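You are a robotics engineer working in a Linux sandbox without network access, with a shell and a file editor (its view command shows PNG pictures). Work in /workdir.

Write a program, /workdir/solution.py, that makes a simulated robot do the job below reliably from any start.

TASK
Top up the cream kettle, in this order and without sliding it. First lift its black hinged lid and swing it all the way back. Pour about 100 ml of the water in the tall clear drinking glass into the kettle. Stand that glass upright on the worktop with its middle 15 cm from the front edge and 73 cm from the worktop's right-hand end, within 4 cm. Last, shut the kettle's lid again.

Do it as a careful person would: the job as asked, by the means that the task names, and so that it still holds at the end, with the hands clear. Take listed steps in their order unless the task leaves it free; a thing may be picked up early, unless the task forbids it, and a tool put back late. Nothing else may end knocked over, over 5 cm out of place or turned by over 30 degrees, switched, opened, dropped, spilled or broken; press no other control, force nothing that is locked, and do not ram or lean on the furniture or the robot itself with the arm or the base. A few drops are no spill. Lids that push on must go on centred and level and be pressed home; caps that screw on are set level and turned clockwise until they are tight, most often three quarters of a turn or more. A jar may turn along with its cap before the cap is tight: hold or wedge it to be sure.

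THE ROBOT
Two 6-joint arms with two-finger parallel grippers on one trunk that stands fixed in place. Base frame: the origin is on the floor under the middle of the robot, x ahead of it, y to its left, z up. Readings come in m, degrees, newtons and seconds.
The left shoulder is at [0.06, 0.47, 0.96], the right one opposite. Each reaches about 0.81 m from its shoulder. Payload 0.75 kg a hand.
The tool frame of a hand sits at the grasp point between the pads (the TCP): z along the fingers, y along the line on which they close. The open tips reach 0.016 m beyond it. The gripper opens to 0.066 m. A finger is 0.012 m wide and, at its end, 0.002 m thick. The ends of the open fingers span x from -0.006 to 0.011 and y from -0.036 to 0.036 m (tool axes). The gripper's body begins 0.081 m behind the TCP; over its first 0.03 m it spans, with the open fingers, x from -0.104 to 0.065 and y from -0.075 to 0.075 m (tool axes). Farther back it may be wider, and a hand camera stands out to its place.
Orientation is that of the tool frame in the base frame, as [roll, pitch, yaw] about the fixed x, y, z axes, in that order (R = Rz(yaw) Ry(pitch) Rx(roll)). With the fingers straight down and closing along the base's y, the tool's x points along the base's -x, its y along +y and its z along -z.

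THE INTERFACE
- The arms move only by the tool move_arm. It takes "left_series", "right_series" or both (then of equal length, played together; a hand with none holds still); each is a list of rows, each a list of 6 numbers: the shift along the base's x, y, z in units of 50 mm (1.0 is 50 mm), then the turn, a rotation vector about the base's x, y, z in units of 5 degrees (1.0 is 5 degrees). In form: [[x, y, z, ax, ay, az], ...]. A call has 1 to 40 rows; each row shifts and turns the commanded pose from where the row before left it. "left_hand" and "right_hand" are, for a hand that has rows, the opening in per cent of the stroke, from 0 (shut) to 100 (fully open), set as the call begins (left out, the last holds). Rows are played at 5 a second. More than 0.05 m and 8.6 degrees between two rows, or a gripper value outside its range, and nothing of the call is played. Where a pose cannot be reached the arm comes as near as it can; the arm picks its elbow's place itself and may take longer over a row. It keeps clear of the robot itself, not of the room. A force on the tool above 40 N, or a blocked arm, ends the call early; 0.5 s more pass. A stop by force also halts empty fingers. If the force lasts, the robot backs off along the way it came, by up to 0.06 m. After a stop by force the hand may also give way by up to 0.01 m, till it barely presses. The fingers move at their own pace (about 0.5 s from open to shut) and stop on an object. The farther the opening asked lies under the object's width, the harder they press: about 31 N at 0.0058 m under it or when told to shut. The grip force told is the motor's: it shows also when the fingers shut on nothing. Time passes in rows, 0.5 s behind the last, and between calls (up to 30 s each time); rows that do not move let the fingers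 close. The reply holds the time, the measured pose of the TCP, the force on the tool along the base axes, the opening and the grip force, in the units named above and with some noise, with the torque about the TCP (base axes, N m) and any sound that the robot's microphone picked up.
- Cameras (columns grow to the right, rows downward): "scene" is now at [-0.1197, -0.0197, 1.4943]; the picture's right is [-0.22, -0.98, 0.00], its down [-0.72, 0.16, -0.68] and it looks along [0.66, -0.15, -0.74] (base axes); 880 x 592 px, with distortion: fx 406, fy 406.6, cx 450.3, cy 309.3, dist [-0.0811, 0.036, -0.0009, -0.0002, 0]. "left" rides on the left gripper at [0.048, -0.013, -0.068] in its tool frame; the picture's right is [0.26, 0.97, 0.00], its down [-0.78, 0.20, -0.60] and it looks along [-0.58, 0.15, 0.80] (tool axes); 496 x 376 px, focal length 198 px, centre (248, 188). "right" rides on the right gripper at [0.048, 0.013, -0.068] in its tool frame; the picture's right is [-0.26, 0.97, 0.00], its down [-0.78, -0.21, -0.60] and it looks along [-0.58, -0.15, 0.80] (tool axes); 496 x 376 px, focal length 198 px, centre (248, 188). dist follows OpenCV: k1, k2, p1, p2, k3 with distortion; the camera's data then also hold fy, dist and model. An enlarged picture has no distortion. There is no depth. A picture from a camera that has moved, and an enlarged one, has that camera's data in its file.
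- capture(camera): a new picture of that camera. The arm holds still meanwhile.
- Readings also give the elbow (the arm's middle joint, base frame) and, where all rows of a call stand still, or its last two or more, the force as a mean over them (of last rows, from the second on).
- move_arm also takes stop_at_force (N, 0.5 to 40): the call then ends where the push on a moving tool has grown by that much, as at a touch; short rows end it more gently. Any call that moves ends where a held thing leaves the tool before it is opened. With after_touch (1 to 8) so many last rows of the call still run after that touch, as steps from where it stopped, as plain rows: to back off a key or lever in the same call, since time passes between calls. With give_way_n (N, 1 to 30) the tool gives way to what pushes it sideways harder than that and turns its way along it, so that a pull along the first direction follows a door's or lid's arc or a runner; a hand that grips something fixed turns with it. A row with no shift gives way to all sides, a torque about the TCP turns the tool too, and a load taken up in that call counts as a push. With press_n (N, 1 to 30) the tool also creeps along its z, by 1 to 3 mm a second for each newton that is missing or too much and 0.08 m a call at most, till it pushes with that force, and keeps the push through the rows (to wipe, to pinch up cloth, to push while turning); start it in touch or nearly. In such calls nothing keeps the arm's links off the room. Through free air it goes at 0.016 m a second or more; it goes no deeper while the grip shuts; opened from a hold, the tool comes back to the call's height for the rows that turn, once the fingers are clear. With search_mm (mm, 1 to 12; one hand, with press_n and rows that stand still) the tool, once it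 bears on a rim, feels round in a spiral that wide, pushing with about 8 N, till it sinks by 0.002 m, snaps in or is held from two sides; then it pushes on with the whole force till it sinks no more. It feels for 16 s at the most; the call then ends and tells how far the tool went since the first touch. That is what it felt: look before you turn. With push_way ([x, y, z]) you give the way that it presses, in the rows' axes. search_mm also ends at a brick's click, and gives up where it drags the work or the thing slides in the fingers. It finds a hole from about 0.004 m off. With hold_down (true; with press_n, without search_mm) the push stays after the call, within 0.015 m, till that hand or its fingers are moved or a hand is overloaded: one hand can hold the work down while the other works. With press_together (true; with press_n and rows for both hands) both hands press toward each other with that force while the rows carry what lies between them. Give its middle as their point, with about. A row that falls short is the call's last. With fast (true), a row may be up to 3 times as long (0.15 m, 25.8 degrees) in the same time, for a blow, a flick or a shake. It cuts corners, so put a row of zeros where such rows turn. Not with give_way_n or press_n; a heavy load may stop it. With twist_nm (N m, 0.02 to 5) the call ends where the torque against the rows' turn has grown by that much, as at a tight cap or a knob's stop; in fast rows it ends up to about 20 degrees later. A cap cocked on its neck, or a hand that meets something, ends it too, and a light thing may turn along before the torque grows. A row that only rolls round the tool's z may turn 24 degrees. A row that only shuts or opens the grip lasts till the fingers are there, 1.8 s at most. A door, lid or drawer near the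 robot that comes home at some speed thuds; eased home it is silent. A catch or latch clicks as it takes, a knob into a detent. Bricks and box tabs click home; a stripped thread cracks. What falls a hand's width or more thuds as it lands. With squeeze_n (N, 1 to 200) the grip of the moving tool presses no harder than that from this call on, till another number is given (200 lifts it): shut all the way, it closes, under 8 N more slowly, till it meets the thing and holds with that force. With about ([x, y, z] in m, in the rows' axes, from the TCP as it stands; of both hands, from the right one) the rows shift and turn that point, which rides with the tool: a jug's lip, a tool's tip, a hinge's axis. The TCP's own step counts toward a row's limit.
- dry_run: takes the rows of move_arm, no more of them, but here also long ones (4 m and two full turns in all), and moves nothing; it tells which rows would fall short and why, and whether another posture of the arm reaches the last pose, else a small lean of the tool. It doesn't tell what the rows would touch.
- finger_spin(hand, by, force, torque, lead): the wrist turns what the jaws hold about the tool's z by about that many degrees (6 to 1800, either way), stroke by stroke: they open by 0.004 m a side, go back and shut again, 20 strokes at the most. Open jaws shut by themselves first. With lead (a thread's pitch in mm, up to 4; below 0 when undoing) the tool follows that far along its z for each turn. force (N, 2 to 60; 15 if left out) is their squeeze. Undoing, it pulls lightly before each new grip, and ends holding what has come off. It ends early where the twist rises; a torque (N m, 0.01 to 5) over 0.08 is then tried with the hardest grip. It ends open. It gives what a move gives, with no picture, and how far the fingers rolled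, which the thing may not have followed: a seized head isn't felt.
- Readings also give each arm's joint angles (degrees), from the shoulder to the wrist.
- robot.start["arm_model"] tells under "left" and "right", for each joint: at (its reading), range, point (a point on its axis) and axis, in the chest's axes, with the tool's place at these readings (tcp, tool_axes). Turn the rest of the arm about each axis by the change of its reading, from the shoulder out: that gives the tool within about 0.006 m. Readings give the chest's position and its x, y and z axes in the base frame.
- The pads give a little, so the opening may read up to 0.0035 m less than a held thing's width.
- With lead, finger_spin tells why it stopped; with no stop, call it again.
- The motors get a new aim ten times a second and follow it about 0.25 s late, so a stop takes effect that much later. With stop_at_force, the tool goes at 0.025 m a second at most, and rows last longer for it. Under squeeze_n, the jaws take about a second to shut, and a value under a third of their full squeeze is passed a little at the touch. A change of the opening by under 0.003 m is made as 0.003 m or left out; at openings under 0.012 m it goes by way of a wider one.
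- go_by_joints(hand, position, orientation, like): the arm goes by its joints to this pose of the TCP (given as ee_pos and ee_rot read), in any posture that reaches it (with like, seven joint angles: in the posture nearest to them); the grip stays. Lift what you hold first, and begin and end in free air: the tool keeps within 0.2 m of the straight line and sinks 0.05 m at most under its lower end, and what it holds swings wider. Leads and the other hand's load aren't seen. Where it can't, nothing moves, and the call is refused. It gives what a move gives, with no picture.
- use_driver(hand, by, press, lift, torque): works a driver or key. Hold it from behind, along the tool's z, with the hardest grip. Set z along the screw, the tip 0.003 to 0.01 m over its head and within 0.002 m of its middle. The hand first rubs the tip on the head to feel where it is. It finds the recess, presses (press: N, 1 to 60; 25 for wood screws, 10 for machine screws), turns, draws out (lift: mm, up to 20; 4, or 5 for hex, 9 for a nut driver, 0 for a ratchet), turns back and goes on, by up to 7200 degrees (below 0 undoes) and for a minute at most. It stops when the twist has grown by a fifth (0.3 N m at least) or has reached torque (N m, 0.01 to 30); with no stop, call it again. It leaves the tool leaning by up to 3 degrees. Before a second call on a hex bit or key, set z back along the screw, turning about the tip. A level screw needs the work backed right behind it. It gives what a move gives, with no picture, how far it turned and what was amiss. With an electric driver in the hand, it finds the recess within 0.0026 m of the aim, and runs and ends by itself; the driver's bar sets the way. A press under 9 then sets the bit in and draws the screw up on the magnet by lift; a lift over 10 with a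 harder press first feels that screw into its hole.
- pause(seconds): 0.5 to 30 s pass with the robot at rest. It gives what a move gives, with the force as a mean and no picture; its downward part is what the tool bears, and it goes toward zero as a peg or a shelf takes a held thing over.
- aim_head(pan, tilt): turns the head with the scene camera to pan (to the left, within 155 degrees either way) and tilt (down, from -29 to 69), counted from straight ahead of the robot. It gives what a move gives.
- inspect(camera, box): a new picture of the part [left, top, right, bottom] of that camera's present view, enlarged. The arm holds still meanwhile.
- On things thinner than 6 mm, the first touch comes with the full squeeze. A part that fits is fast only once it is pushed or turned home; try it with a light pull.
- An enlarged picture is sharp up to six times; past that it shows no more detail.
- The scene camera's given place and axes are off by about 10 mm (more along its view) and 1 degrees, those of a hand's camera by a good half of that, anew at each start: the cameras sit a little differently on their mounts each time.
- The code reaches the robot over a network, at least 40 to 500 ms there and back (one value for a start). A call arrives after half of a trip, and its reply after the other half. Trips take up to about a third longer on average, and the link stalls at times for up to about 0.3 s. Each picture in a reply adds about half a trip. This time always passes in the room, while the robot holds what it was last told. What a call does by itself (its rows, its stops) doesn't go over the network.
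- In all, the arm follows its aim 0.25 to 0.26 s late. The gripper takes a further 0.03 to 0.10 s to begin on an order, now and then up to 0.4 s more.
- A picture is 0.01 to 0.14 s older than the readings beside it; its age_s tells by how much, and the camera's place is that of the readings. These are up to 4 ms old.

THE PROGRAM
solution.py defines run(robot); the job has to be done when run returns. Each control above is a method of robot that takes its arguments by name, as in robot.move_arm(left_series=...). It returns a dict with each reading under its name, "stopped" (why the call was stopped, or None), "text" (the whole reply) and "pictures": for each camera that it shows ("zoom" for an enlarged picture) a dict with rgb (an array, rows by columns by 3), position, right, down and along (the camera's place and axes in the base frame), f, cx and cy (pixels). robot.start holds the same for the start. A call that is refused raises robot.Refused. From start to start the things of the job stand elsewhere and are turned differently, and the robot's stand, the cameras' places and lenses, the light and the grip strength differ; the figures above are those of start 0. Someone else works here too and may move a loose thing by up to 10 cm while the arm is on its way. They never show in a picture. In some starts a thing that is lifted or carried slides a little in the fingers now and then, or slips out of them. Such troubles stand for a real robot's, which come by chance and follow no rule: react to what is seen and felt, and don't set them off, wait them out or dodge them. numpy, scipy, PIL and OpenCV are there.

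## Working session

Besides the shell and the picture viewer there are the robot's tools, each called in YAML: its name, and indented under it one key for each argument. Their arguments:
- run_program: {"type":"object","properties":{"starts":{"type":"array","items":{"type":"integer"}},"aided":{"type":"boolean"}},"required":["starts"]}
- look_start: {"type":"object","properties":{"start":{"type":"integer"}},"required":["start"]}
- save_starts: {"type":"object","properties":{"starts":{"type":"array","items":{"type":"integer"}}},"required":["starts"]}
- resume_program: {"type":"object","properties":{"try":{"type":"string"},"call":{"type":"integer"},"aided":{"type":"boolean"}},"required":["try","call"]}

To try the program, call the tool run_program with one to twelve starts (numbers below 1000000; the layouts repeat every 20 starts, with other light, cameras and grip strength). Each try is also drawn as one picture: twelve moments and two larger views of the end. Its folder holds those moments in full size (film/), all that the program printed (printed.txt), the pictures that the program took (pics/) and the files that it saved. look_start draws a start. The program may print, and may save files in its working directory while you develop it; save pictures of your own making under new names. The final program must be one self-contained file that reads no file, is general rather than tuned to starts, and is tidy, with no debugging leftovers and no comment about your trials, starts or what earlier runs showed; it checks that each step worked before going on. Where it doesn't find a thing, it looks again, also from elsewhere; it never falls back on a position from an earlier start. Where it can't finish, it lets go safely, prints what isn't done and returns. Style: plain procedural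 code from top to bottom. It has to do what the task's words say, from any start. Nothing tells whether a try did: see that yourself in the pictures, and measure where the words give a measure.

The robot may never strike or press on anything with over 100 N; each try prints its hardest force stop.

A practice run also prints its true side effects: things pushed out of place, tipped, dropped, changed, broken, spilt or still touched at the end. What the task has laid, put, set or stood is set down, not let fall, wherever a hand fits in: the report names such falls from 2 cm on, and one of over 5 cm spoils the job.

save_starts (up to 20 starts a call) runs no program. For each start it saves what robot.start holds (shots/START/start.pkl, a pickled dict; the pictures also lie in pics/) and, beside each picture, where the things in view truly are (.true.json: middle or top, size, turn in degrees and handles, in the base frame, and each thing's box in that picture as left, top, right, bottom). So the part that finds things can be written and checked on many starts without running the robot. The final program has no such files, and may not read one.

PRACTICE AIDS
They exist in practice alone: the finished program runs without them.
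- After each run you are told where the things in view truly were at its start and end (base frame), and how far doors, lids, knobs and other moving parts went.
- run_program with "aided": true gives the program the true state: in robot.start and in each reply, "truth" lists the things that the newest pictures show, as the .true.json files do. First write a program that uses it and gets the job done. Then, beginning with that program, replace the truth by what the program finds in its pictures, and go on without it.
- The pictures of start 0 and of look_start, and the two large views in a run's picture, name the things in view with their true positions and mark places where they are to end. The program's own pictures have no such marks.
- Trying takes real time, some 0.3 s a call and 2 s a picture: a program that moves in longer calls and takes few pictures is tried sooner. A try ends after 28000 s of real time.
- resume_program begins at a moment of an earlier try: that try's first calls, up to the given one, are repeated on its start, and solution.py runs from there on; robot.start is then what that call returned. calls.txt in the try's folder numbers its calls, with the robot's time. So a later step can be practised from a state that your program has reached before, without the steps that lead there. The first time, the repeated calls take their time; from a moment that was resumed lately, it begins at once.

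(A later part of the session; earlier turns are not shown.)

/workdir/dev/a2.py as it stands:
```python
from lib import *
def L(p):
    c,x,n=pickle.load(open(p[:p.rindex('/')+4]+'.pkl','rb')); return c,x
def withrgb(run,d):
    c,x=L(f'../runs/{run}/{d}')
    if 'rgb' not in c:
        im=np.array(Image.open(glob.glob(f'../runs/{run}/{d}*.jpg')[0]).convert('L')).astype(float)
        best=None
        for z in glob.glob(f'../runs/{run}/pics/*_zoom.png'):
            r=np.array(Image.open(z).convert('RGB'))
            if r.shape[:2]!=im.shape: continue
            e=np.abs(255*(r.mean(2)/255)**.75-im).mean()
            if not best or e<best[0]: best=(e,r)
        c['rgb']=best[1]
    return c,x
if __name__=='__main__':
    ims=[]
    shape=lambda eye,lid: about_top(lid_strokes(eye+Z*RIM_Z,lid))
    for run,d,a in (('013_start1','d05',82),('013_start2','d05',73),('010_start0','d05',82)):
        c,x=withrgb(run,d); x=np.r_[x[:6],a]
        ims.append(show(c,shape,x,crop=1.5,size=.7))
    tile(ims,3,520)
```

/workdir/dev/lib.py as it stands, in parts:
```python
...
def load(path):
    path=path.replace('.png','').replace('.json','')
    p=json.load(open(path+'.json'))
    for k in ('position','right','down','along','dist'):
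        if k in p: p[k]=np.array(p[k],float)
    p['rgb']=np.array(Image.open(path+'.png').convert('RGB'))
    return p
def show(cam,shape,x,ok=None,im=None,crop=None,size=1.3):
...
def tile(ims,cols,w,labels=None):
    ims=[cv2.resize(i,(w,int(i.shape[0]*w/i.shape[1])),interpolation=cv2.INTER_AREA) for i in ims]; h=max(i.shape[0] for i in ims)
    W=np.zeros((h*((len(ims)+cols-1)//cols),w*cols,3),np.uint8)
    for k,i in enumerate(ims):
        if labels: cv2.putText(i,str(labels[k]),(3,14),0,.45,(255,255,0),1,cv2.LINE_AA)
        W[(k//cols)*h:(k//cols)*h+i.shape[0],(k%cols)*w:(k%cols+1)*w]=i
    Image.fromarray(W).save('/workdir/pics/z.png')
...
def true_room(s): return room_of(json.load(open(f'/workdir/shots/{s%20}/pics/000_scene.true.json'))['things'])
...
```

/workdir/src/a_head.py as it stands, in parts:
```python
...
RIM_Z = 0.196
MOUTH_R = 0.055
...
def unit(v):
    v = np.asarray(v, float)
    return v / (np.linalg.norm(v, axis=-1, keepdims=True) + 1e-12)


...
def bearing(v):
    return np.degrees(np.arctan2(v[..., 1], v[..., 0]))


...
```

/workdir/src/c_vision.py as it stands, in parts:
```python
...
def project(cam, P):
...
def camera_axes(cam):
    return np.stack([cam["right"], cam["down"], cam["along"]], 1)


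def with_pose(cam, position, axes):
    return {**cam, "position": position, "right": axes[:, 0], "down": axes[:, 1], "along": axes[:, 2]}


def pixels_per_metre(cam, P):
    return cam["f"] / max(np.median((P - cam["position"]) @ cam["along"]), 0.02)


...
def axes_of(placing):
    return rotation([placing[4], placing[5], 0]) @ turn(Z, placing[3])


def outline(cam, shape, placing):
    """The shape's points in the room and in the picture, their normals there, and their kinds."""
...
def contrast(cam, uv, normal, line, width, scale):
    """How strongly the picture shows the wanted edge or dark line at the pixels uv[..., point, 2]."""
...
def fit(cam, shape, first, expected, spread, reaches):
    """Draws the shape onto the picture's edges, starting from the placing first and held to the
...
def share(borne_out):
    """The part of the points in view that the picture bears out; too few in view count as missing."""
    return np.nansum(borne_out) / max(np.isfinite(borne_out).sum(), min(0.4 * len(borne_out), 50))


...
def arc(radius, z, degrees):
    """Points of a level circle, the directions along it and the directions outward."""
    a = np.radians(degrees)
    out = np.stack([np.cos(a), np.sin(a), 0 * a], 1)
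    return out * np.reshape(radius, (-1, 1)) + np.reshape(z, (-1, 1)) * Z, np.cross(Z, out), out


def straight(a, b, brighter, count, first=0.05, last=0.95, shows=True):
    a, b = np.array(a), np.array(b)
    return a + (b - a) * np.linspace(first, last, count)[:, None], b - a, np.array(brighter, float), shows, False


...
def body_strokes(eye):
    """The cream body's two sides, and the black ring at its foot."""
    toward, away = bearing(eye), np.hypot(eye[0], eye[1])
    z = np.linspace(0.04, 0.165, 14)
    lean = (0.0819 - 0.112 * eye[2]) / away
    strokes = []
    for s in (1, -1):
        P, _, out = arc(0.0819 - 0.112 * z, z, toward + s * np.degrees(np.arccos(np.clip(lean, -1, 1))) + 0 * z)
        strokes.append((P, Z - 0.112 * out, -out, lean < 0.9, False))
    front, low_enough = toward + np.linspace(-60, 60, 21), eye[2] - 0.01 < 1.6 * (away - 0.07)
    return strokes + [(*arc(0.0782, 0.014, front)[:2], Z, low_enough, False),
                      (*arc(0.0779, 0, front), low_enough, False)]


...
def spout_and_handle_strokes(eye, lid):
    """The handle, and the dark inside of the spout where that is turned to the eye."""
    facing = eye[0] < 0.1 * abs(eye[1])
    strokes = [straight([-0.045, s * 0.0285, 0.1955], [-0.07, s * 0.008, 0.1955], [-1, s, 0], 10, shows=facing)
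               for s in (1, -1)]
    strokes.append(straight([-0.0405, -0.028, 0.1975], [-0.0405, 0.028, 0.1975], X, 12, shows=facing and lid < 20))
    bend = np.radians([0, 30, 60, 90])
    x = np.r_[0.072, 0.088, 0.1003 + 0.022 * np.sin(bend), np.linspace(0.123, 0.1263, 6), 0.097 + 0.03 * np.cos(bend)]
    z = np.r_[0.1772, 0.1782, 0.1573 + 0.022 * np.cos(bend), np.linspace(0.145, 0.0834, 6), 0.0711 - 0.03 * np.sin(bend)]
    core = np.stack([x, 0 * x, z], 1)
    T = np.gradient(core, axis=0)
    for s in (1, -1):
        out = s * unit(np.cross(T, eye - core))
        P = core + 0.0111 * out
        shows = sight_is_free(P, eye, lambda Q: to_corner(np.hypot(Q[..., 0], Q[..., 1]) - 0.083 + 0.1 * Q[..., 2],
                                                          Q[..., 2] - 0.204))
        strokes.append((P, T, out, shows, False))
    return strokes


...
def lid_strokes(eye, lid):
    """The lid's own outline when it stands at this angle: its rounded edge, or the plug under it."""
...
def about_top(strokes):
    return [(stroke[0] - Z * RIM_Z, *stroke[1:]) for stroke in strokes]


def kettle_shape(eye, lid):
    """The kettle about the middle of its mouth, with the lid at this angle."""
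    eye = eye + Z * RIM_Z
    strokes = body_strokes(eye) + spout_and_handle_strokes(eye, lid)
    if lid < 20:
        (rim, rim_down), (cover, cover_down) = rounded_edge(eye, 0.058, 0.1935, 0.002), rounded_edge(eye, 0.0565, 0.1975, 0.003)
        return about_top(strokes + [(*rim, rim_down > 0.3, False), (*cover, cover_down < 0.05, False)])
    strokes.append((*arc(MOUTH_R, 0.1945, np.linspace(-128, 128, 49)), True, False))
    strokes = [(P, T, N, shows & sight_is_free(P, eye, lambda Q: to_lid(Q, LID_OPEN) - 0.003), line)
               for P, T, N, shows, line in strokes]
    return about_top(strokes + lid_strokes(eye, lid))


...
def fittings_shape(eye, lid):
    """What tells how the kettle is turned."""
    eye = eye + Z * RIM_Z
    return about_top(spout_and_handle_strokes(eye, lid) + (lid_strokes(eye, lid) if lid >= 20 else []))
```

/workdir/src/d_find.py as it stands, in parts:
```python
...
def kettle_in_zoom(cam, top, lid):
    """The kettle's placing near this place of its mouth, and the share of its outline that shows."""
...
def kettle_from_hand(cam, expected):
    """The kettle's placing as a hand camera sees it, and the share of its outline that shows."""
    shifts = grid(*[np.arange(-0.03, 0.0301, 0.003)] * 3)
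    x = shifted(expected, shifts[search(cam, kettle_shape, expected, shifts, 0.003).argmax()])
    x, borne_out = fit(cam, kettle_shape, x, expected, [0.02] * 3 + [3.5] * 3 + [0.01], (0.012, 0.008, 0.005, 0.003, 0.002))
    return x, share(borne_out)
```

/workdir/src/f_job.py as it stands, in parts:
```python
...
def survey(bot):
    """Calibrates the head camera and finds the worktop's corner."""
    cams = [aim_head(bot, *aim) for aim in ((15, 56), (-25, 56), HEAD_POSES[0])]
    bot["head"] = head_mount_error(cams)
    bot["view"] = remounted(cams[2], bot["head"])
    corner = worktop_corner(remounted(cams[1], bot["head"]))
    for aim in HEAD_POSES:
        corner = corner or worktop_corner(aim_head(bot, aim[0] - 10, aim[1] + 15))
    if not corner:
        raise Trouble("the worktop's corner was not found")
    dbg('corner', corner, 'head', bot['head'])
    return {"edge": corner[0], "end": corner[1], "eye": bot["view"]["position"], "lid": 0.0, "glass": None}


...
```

View /workdir/pics/z.png

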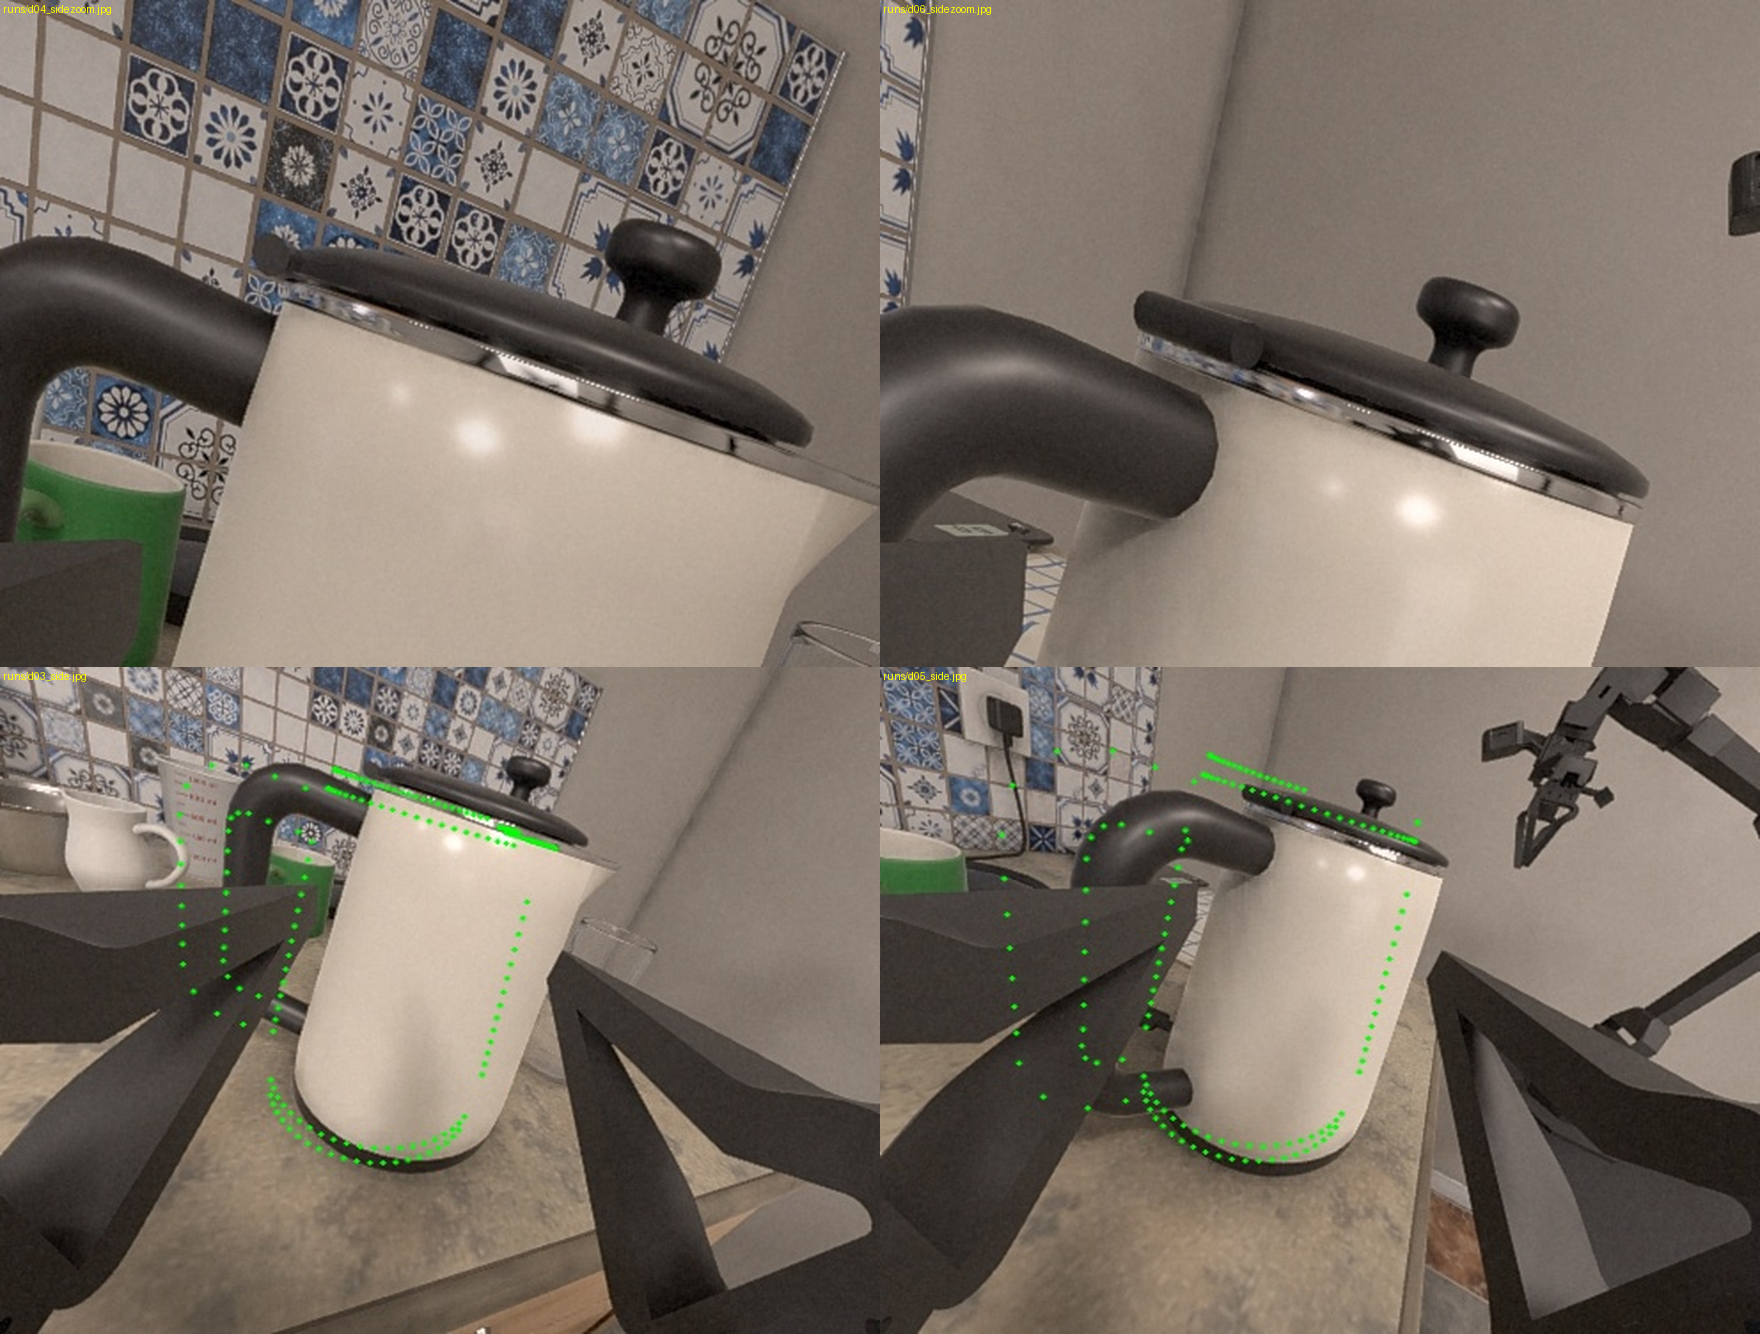

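```bash
cd /workdir/dev && cat > a9.py <<'E'
from a2 import *
ims=[]
for a,b in (('d03','d04'),('d05','d06')):
    c,x0=L(f'../runs/015_start0/{a}'); z,_=L(f'../runs/015_start0/{b}')
    raw=[load(f) for f in sorted(glob.glob('../runs/015_start0/pics/*_left.png'))]
    raw=min(raw,key=lambda r:np.linalg.norm(r['position']-c['position']))
    x,sh=kettle_from_hand(c,x0); print(x-x0,sh)
    A=camera_axes(c)@camera_axes(raw).T
    z=with_pose(z,c['position'],A@camera_axes(z))
    R=axes_of(x); eye=(c['position']-x[:3])@R+Z*RIM_Z; print('eye',eye)
    across=unit(np.cross(Z,eye)) if a=='d05' else X*np.sign(np.cross(Z,eye)[0])
    print('across',across)
    us=np.arange(-.075,.075,.0001); vs=np.arange(.235,.18,-.0001)
    P=us[None,:,None]*across+(vs[:,None,None]-RIM_Z)*Z
    uv=project(z,P@R.T+x[:3]).astype(np.float32)
    im=cv2.remap(np.uint8(255*(z['rgb']/255)**.6),uv,None,cv2.INTER_CUBIC)
    for k in range(-70,71,5):
        cv2.line(im,(750+k*10,0),(750+k*10,550),(0,255,0) if k%10==0 else (0,140,0),1); cv2.putText(im,str(k),(752+k*10,12),0,.4,(255,255,0))
    for k in range(180,235,5):
        cv2.line(im,(0,2350-k*10),(1500,2350-k*10),(0,255,0),1); cv2.putText(im,str(k),(0,2348-k*10),0,.4,(255,255,0))
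    ims.append(im)
tile(ims,1,1500)
E
python3 a9.py
```

```text
[-0.0173 -0.0209  0.0073 -0.0842  2.0679 -0.3508  0.    ] 0.6923076923076923
eye [0.0334 0.213  0.1856]
across [-1. -0. -0.]
[-0.017  -0.0072 -0.0072 -0.9242  1.8312 -0.5599  0.    ] 0.6307692307692307
eye [0.1717 0.137  0.1931]
across [-0.6237  0.7817  0.    ]
```

View /workdir/pics/z.png

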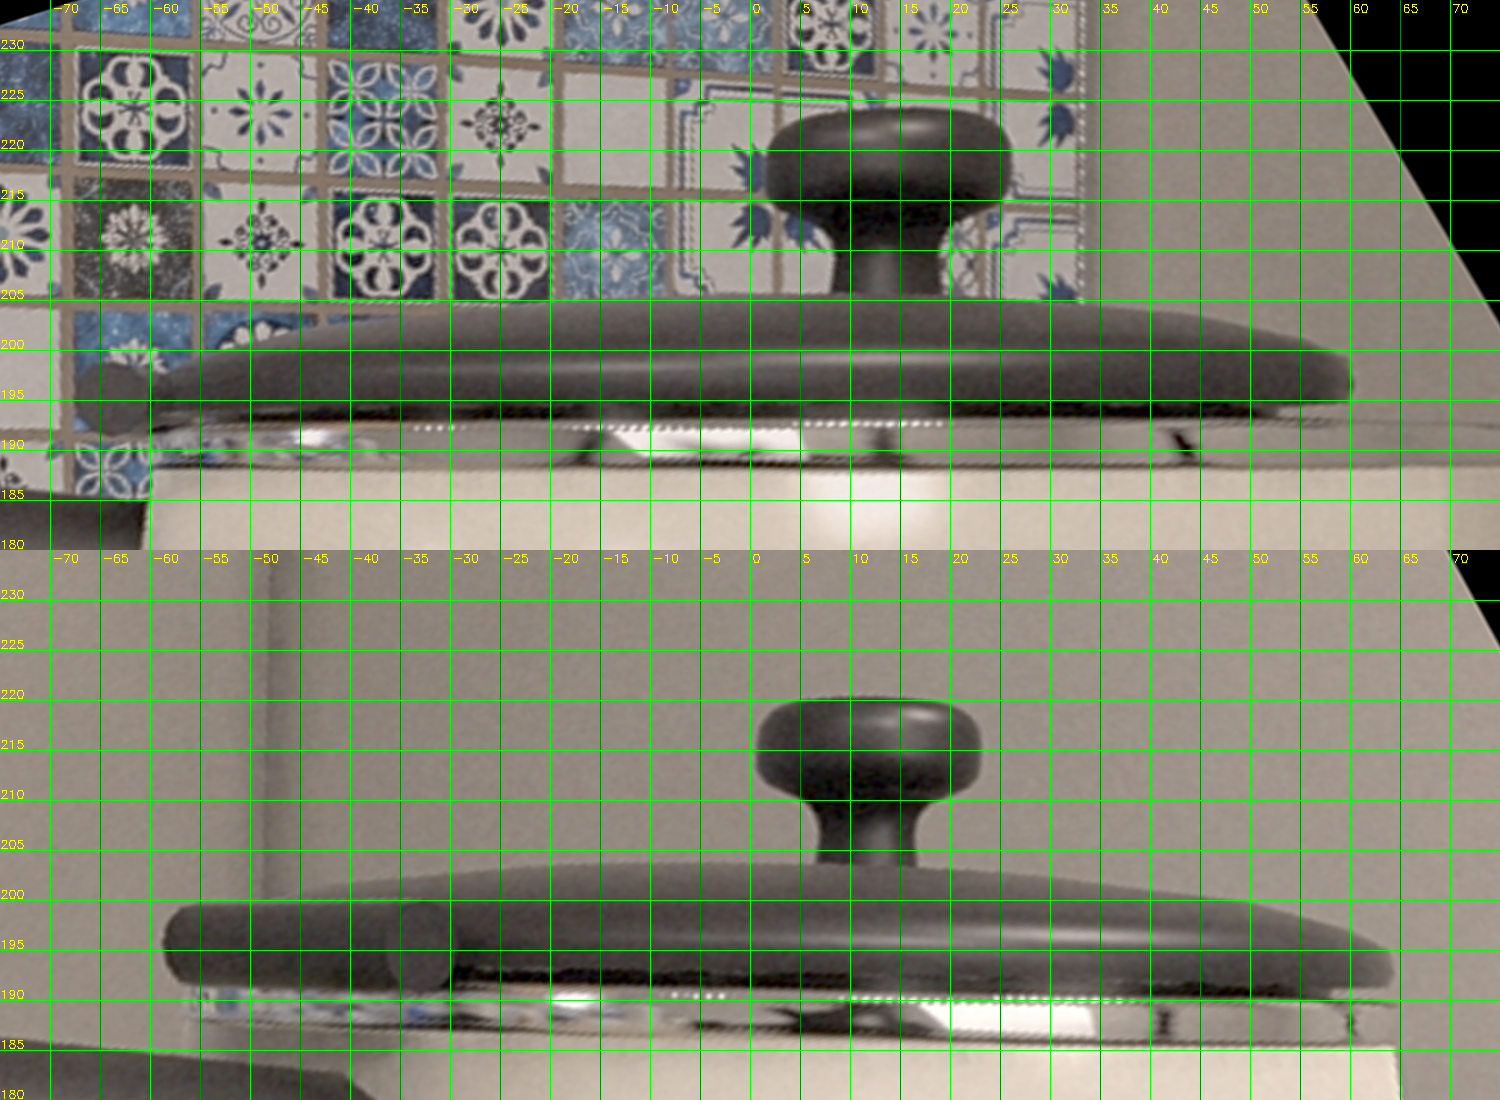

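```bash
cd /workdir/dev
cat > a10.py <<'E'
from a2 import *
from scipy.sparse import lil_matrix
def mkshape(v):
    rn,zn,a,b,zc,rf,zf=v
    def shape(eye,lid):
        eye=eye+Z*RIM_Z
        st=body_strokes(eye)[:2]+spout_and_handle_strokes(eye,0)
        toward,away=bearing(eye),np.hypot(eye[0],eye[1])
        lean=(0.0819-0.112*eye[2])/away
        st.append((*arc(rf,zf,toward+np.linspace(-60,60,21))[:2],Z,lean<.4,False))
        P,T,out=arc(a,zc,np.linspace(-128,128,49)); N=unit(np.cross(T,eye-P))
        n=np.stack([(N*out).sum(1),N[:,2]],1); s=n*[a*a,b*b]/np.linalg.norm(n*[a,b],axis=1,keepdims=True)
        dome=out*s[:,:1]+Z*(zc+s[:,1:]); band=arc(rn,zn,np.linspace(-128,128,49))[0]
        st.append((np.where(((dome-band)*N).sum(1,keepdims=True)>0,dome,band),T,N,True,False))
        return about_top(st)
    return shape
def targets(cam,shape,x,reach):
    P,uv,normal,shows,line=outline(cam,shape,x); scale=pixels_per_metre(cam,P); step=max(.4,reach*scale/20); offsets=np.arange(-20,21)*step
    found=contrast(cam,uv+offsets[:,None,None]*normal,normal,line,2*step,scale); shows=shows&np.isfinite(found[20]); found=np.nan_to_num(found)
    peak=np.clip((found*np.exp(-.5*(offsets[:,None]/(16*step))**2)).argmax(0),1,39)
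    a,b,c=(found[peak+k,np.arange(len(uv))] for k in (-1,0,1))
    shift=offsets[peak]+step*np.clip(.5*(a-c)/np.minimum(a-2*b+c,-1e-6),-1,1)
    return uv+normal*shift[:,None],normal,np.sqrt(np.clip(b/.25,0,1)*(b>.04)*shows)
def knob(eye,_):
    eye=eye+Z*RIM_Z; P,T,out=arc(.012,0,np.arange(0,360,15)); P=P+[-.012,0,.2215]; N=unit(np.cross(T,eye-P))
    return about_top([(P-out*.0045+N*.0045,T,N,True,False)])
D=[]
for f in sorted(glob.glob('../runs/01[34]_start*/d*_knob_look.jpg')):
    c,x=L(f)
    if 'rgb' in c and x[6]<20 and int(f.split('/d')[-1][:2])<11: D.append([c,x,f[8:24]])
if __name__=='__main__':
    v=np.array([.0604,.193,.060,.009,.1985,.079,.016]); v0=v.copy(); sv=np.array([.001,.003,.001,.002,.001,.002,.004]); sp=np.array([.02]*3+[3.5]*3)
    X0=np.array([d[1][:6] for d in D]); Xs=X0.copy()
    for reach in (.008,.005,.003,.002,.002):
        T=[targets(d[0],mkshape(v),np.r_[x,0],reach) for d,x in zip(D,Xs)]
        for it in range(3):
            H=np.eye(7); g=(v-v0)/sv; keep=[]
            for d,x,x0,(t,n,w) in zip(D,Xs,X0,T):
                f=lambda v,x:((outline(d[0],mkshape(v),np.r_[x,0])[1]-t)*n).sum(1)
                r=f(v,x); sl=max(.6,reach*400); W=(w/(2*sl*(1+(r/sl)**2)))**2
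                A=np.stack([(f(v+.01*e,x)-r)*100 for e in np.diag(sv)],1); B=np.stack([(f(v,x+.01*e)-r)*100 for e in np.diag(sp)],1)
                Hb=np.linalg.inv(B.T@(B*W[:,None])+np.eye(6)); gb=B.T@(W*r)+(x-x0)/sp*0; C=A.T@(B*W[:,None])
                H+=A.T@(A*W[:,None])-C@Hb@C.T; g=g+A.T@(W*r)-C@Hb@gb; keep.append((Hb,gb,C))
            dv=-np.linalg.solve(H,g); v=v+dv*sv
            for k,(Hb,gb,C) in enumerate(keep): Xs[k]-=sp*(Hb@(gb+C.T@dv))
        print(v*1000)
    ims=[];lab=[]
    for d,x in zip(D,Xs):
        x,ok=fit(d[0],mkshape(v),np.r_[x,0],np.r_[x,0],[.02]*3+[3.5]*3+[.01],(.002,))
        im=show(d[0],mkshape(v),x,ok,size=.7); im=show(d[0],knob,x,None,im=im,size=.5)
        u=project(d[0],x[:3]-Z*.02); h=130
        ims.append(cv2.warpAffine(im,np.array([[220/h,0,220-u[0]*220/h],[0,220/h,220-u[1]*220/h]]),(440,440),flags=cv2.INTER_CUBIC)); lab.append(f'{d[2][4:]} {share(ok):.2f} {((x-d[1])[:3]*1000).round()} {(x-d[1])[3:6].round()}')
    print(len(ims)); tile(ims[1::2][:12],4,440,lab[1::2][:12])
E
python3 a10.py
```

```text
[ 59.2757 194.5628  59.5829   8.9168 198.3623  78.6798  16.1511]
[ 59.0649 194.6653  59.2603   8.9759 198.4105  78.6266  15.9944]
[ 58.9227 194.3408  59.0897   8.8783 198.2916  78.6279  15.6422]
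[ 58.8507 193.8734  59.023    8.9052 198.0939  78.6888  15.2339]
[ 58.8524 193.8036  59.0251   8.926  198.0364  78.6853  15.2317]
25
```

View /workdir/pics/z.png

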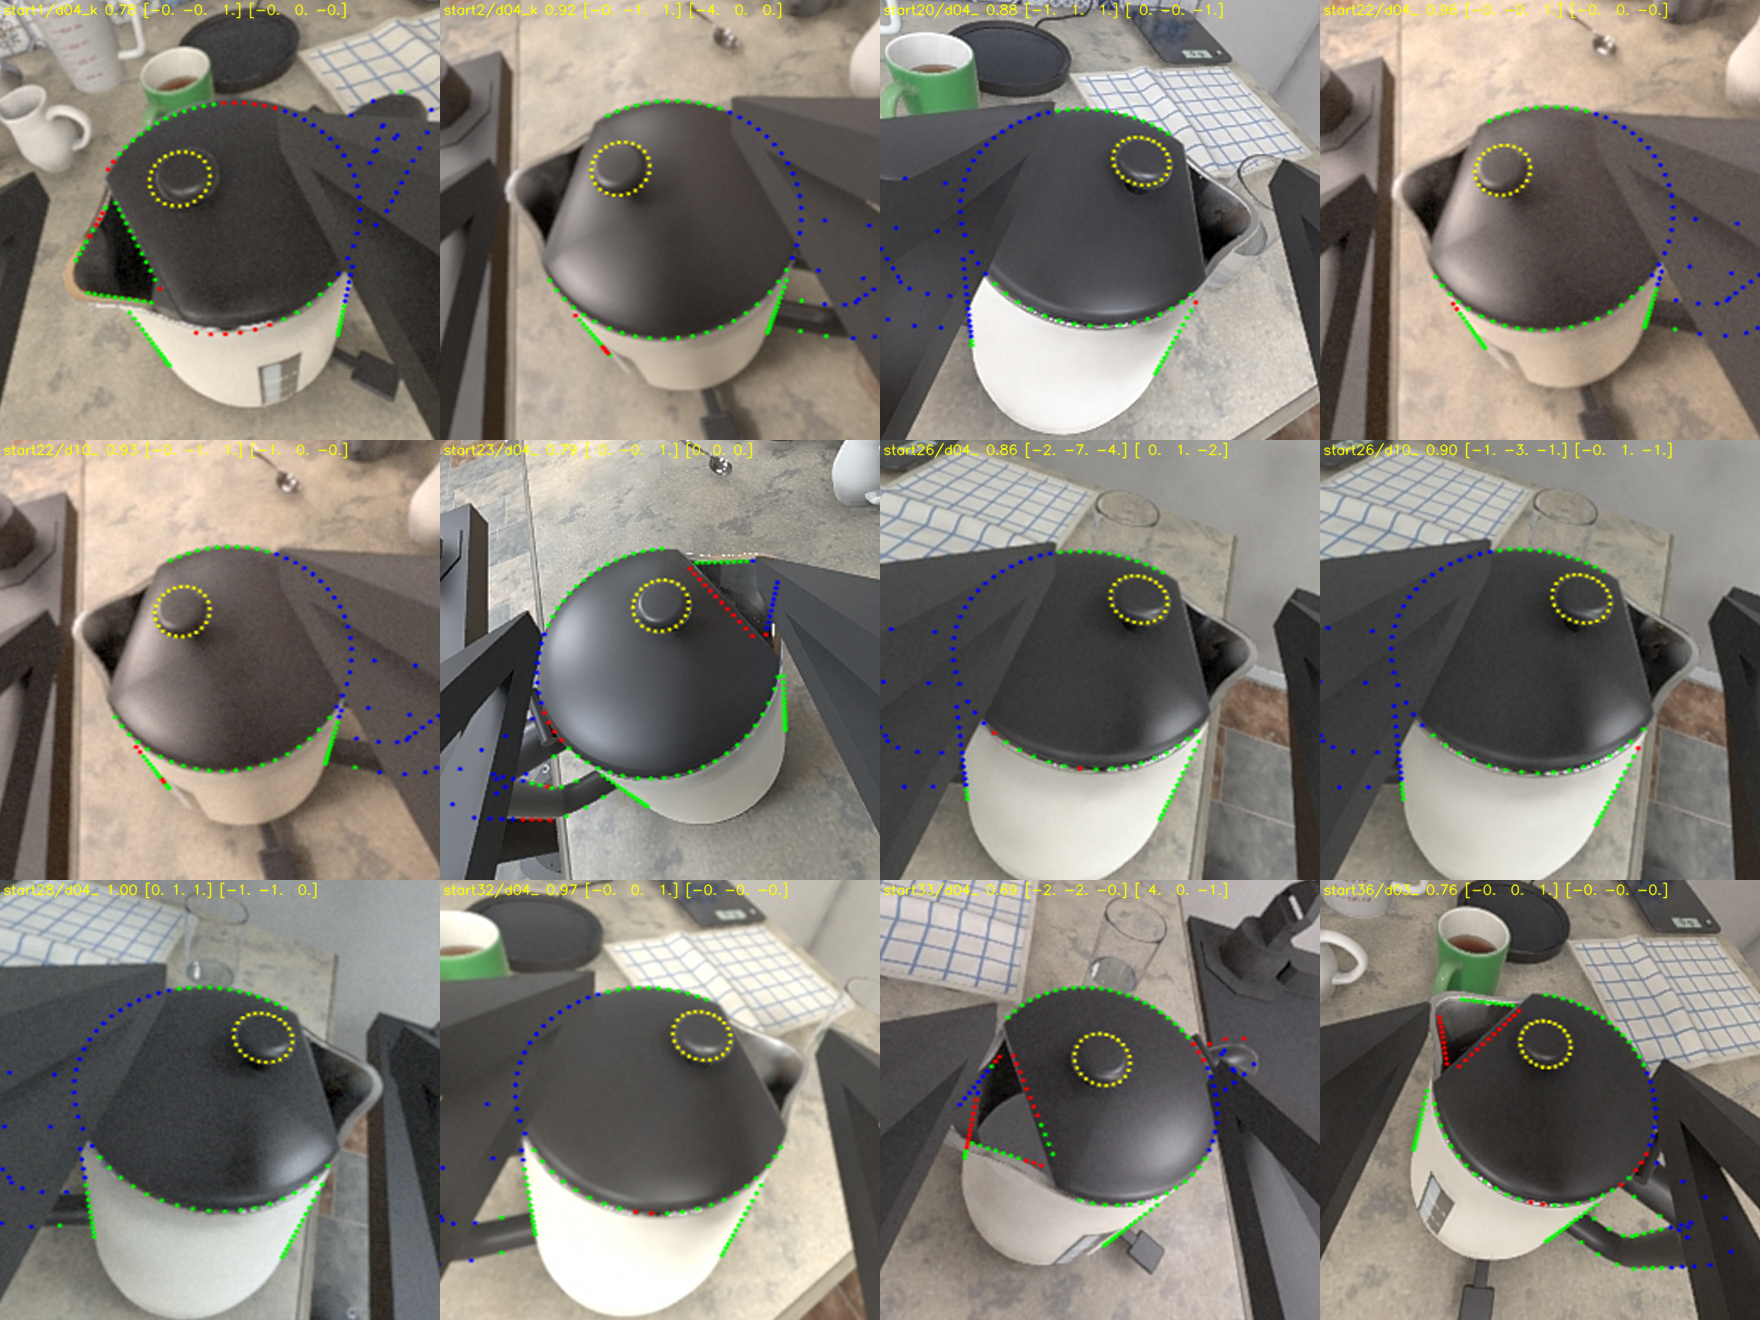

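```bash
cd /workdir/dev && cat > a11.py <<'E'
from a10 import *
v=np.array([58.85,193.8,59.0,8.9,198.0,78.7,15.2])/1000
ims=[]
for c,x,n in D[1::2][:12]:
    x,ok=fit(c,mkshape(v),x,x,[.02]*3+[3.5]*3+[.01],(.008,.004,.002,.002))
    R=axes_of(x); us=np.arange(-.09,-.01,.0002); vs=np.arange(-.055,.055,.0002)
    P=us[None,:,None]*X+vs[:,None,None]*Y+Z*(.199-RIM_Z)
    im=cv2.remap(np.uint8(255*(c['rgb']/255)**.45),project(c,P@R.T+x[:3]).astype(np.float32),None,cv2.INTER_CUBIC)
    for k in range(-80,-10,10):
        for j in range(-50,51,10): cv2.circle(im,(int((k+90)*5),int((j+55)*5)),2,(0,255,0) if k!=-40 else (255,255,0),-1)
    e=(c['position']-x[:3])@R; cv2.putText(im,f'{n[4:12]} eye {(e*1000).round()}',(2,14),0,.5,(255,0,0),1); ims.append(im)
tile(ims,6,300)
E
python3 a11.py
```

```text
(no output)
```

View /workdir/pics/z.png

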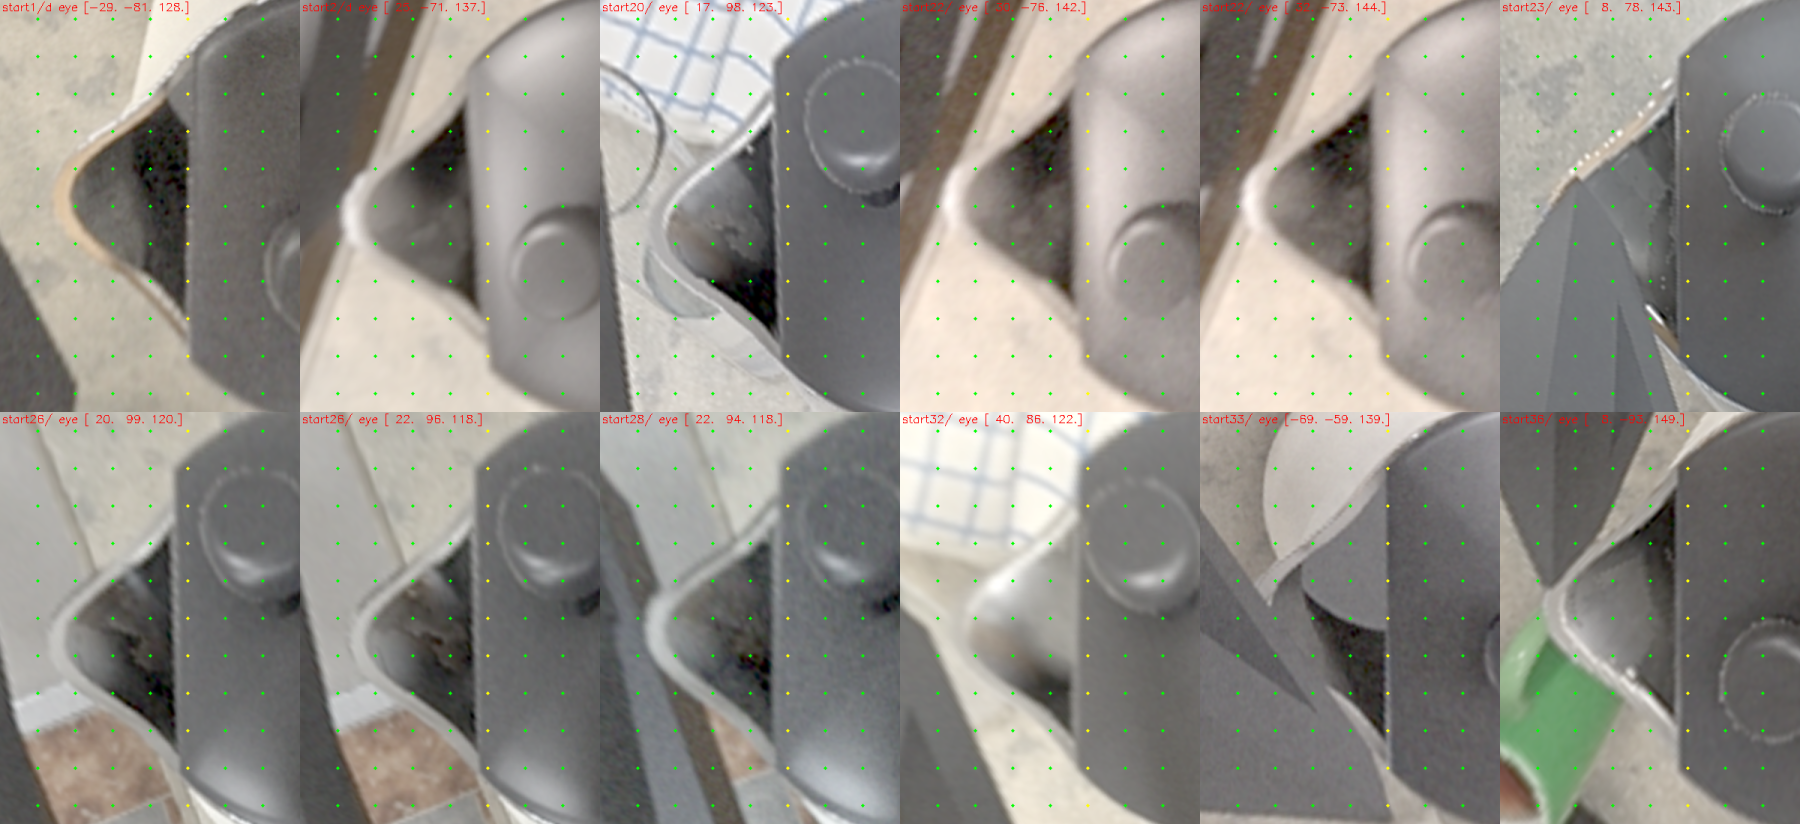

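```bash
cd /workdir && python3 - <<'E'
s=open('src/c_vision.py').read()
old=s[s.index("    front, low_enough = toward"):s.index("    bend = np.radians([0, 30, 60, 90])")]
new='''    front, low_enough = np.linspace(-60, 60, 21), eye[2] - 0.01 < 1.6 * (away - 0.07)
    return strokes + [(*arc(0.0785, 0.0145, toward + front)[:2], Z, np.cos(np.radians(front)) > lean + 0.1, False),
                      (*arc(0.0779, 0, toward + front), low_enough, False)]


def dome_strokes(eye):
    """The shut lid's outline: its flat dome behind, the steel band in front, and its straight edge."""
    around, axes = np.linspace(-128, 128, 49), np.array([0.059, 0.009])
    P, T, out = arc(axes[0], 0.198, around)
    N = unit(np.cross(T, eye - P))
    reach = unit(np.c_[(N * out).sum(1), N[:, 2]] * axes) * axes
    dome, band = arc(reach[:, 0], 0.198 + reach[:, 1], around)[0], arc(0.0589, 0.194, around)[0]
    shows, z = sees_into_spout(eye), 0.2025 if eye[0] > -0.04 else 0.1975
    return [(np.where(((dome - band) * N).sum(1, keepdims=True) > 0, dome, band), T, N, True, False),
            straight([-0.0411, -0.026, z], [-0.0411, 0.026, z], X, 10, shows=shows),
            *(straight([-0.0414, s * 0.032, 0.199], [-0.0414, s * 0.04, 0.199], -X, 4, shows=shows) for s in (1, -1))]


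def sees_into_spout(eye):
    return eye[0] < 0.1 * abs(eye[1]) or eye[2] - RIM_Z > np.hypot(eye[0], eye[1])


def spout_and_handle_strokes(eye):
    """The dark inside of the spout, and the handle."""
    strokes = [straight([-0.045, s * 0.0285, 0.1955], [-0.07, s * 0.008, 0.1955], [-1, s, 0], 10, shows=sees_into_spout(eye))
               for s in (1, -1)]
'''
s=s.replace(old,new)
old=s[s.index("    strokes = body_strokes(eye) + spout_and_handle_strokes(eye, lid)"):s.index("    strokes.append((*arc(MOUTH_R")]
s=s.replace(old,'''    strokes = body_strokes(eye) + spout_and_handle_strokes(eye)
    if lid < 20:
        return about_top(strokes + dome_strokes(eye))
''')
s=s.replace("spout_and_handle_strokes(eye, lid) + (lid_strokes(eye, lid) if lid >= 20 else []))","spout_and_handle_strokes(eye) + (lid_strokes(eye, lid) if lid >= 20 else dome_strokes(eye)[1:]))")
open('src/c_vision.py','w').write(s)
E
cd dev && cat > a12.py <<'E'
from a10 import *
import re
ims=[];lab=[]
def logline(run,d): return [l for l in open(f'../runs/{run}/log.txt') if f'] {d} ' in l][0]
for c,x,n in D:
    run,d=n.split('/'); d=d[:3]
    k=[f for f in sorted(glob.glob(f'../runs/{run}/d*_kettle.jpg')) if f.split('/')[-1][:3]<d][-1]
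    e=L(k)[1]; e=np.r_[e[:2],1.106,e[3],0,0,0]
    y,sh=kettle_from_hand(c,e); print(n,f'{sh:.2f}',((y-e)[:3]*1000).round(1),(y-e)[3:6].round(1))
    _,ok=fit(c,kettle_shape,y,y,[.02]*3+[3.5]*3+[.01],(.002,))
    im=show(c,kettle_shape,y,ok,size=.7); im=show(c,knob,y,None,im=im,size=.5); u=project(c,y[:3]-Z*.03); h=140
    ims.append(cv2.warpAffine(im,np.array([[220/h,0,220-u[0]*220/h],[0,220/h,220-u[1]*220/h]]),(440,440),flags=cv2.INTER_CUBIC)); lab.append(n)
tile([ims[i] for i in (1,3,5,11,13,17,21,23)],4,440,[lab[i] for i in (1,3,5,11,13,17,21,23)])
for f in sorted(glob.glob('../runs/014_start*/d01_kettle.jpg')):
    c,x=L(f); y,sh=kettle_in_zoom(c,np.r_[x[:2],1.106],0); T=true_room(int(f.split('start')[1][:2]))
    print(f[12:19],f'{sh:.2f}',((y[:3]-T['kettle']-Z*RIM_Z)*1000).round(1),round(y[3]-T['yaw'],1),'old',((x[:3]-T['kettle']-Z*RIM_Z)*1000).round(1),round(x[3]-T['yaw'],1))
E
python3 a12.py
```

```text
013_start1/d03_k 0.72 [-2.6  7.5  5.1] [ 0.3  1.8 -1.3]
013_start1/d04_k 0.69 [-3.   7.4  4.6] [-0.2  1.8 -1.3]
013_start2/d03_k 0.79 [ 2.8 -2.3 11.2] [-2.3  0.7  1.5]
013_start2/d04_k 0.68 [ 2.  -2.  11.8] [-2.8  0.4  1.8]
014_start20/d03_ 0.83 [-11.   -6.9   8.2] [-3.4  1.8 -2.5]
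014_start20/d04_ 0.75 [-11.5  -7.2   8.7] [-2.4  1.9 -2.6]
014_start22/d03_ 0.78 [-7.6 -5.6 11. ] [-1.5  0.3  2. ]
014_start22/d04_ 0.76 [-6.7 -5.6 11. ] [-1.4  0.4  2. ]
014_start22/d09_ 0.80 [-8.1 -5.6 11.2] [-1.5  0.3  2. ]
014_start22/d10_ 0.74 [-7.2 -5.7 11.5] [-1.2  0.4  1.9]
014_start23/d03_ 0.72 [-12.5   0.1  -3.6] [ 1.9 -1.5  2.8]
014_start23/d04_ 0.70 [-11.6   0.7  -3.5] [ 2.2 -1.4  2.5]
014_start26/d03_ 0.85 [-11.3  -2.9 -10.6] [-2.3  3.2 -3.5]
014_start26/d04_ 0.73 [-11.6  -3.9  -7.8] [-1.4  3.1 -3.7]
014_start26/d09_ 0.85 [-11.7  -2.8 -10.7] [-2.   3.1 -3.6]
014_start26/d10_ 0.72 [-11.7  -3.9  -8.2] [-1.4  3.1 -3.7]
014_start28/d03_ 0.85 [-4.1  2.2  0.2] [-1.9  0.1  0.5]
014_start28/d04_ 0.82 [-2.9  2.9  0.5] [-1.8 -0.   0.5]
014_start32/d03_ 0.79 [-1.4  1.5 -1.2] [-2.2 -0.7  1.4]
014_start32/d04_ 0.78 [-0.9  2.   0.1] [-2.6 -0.9  1.4]
014_start33/d03_ 0.54 [ 8.2 -3.6 17.6] [ 0.3 -3.6 -2.9]
014_start33/d04_ 0.66 [10.  -0.9 15.5] [ 3.  -4.  -3.1]
014_start33/d08_ 0.69 [ 8.4 -3.3 17. ] [ 0.3 -4.1 -3.7]
014_start36/d03_ 0.80 [ -9.6 -10.    9.5] [-0.6 -1.  -1.7]
014_start36/d04_ 0.83 [-11.2 -10.7   8.9] [-0.9 -0.9 -2. ]
start20 0.78 [ 1.4 -1.8 -1.2] 0.3 old [ 1.7 -1.4 -1.4] 0.2
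start22 0.85 [ 3.  -1.8 -1.4] 4.6 old [ 3.1 -1.8 -2.2] 3.0
start23 0.77 [ 2.9 -1.2 -1.8] 0.1 old [ 3.8 -1.3 -3.4] 0.1
start26 0.80 [ 4.7 -2.4 -2.7] -4.9 old [ 4.5 -2.2 -3.6] -1.3
start28 0.79 [ 3.1 -1.4 -1.5] -4.2 old [ 3.5 -1.2 -2.3] 0.1
start32 0.72 [ 3.2  0.  -1.6] 0.6 old [ 2.9  0.2 -1.8] 0.6
start33 0.72 [ 0.9  0.8 -0.7] 0.0 old [ 1.7  0.8 -2.4] 0.1
start36 0.76 [ 1.  -0.5 -0.3] -0.1 old [ 1.7 -0.7 -1.7] 0.1
```

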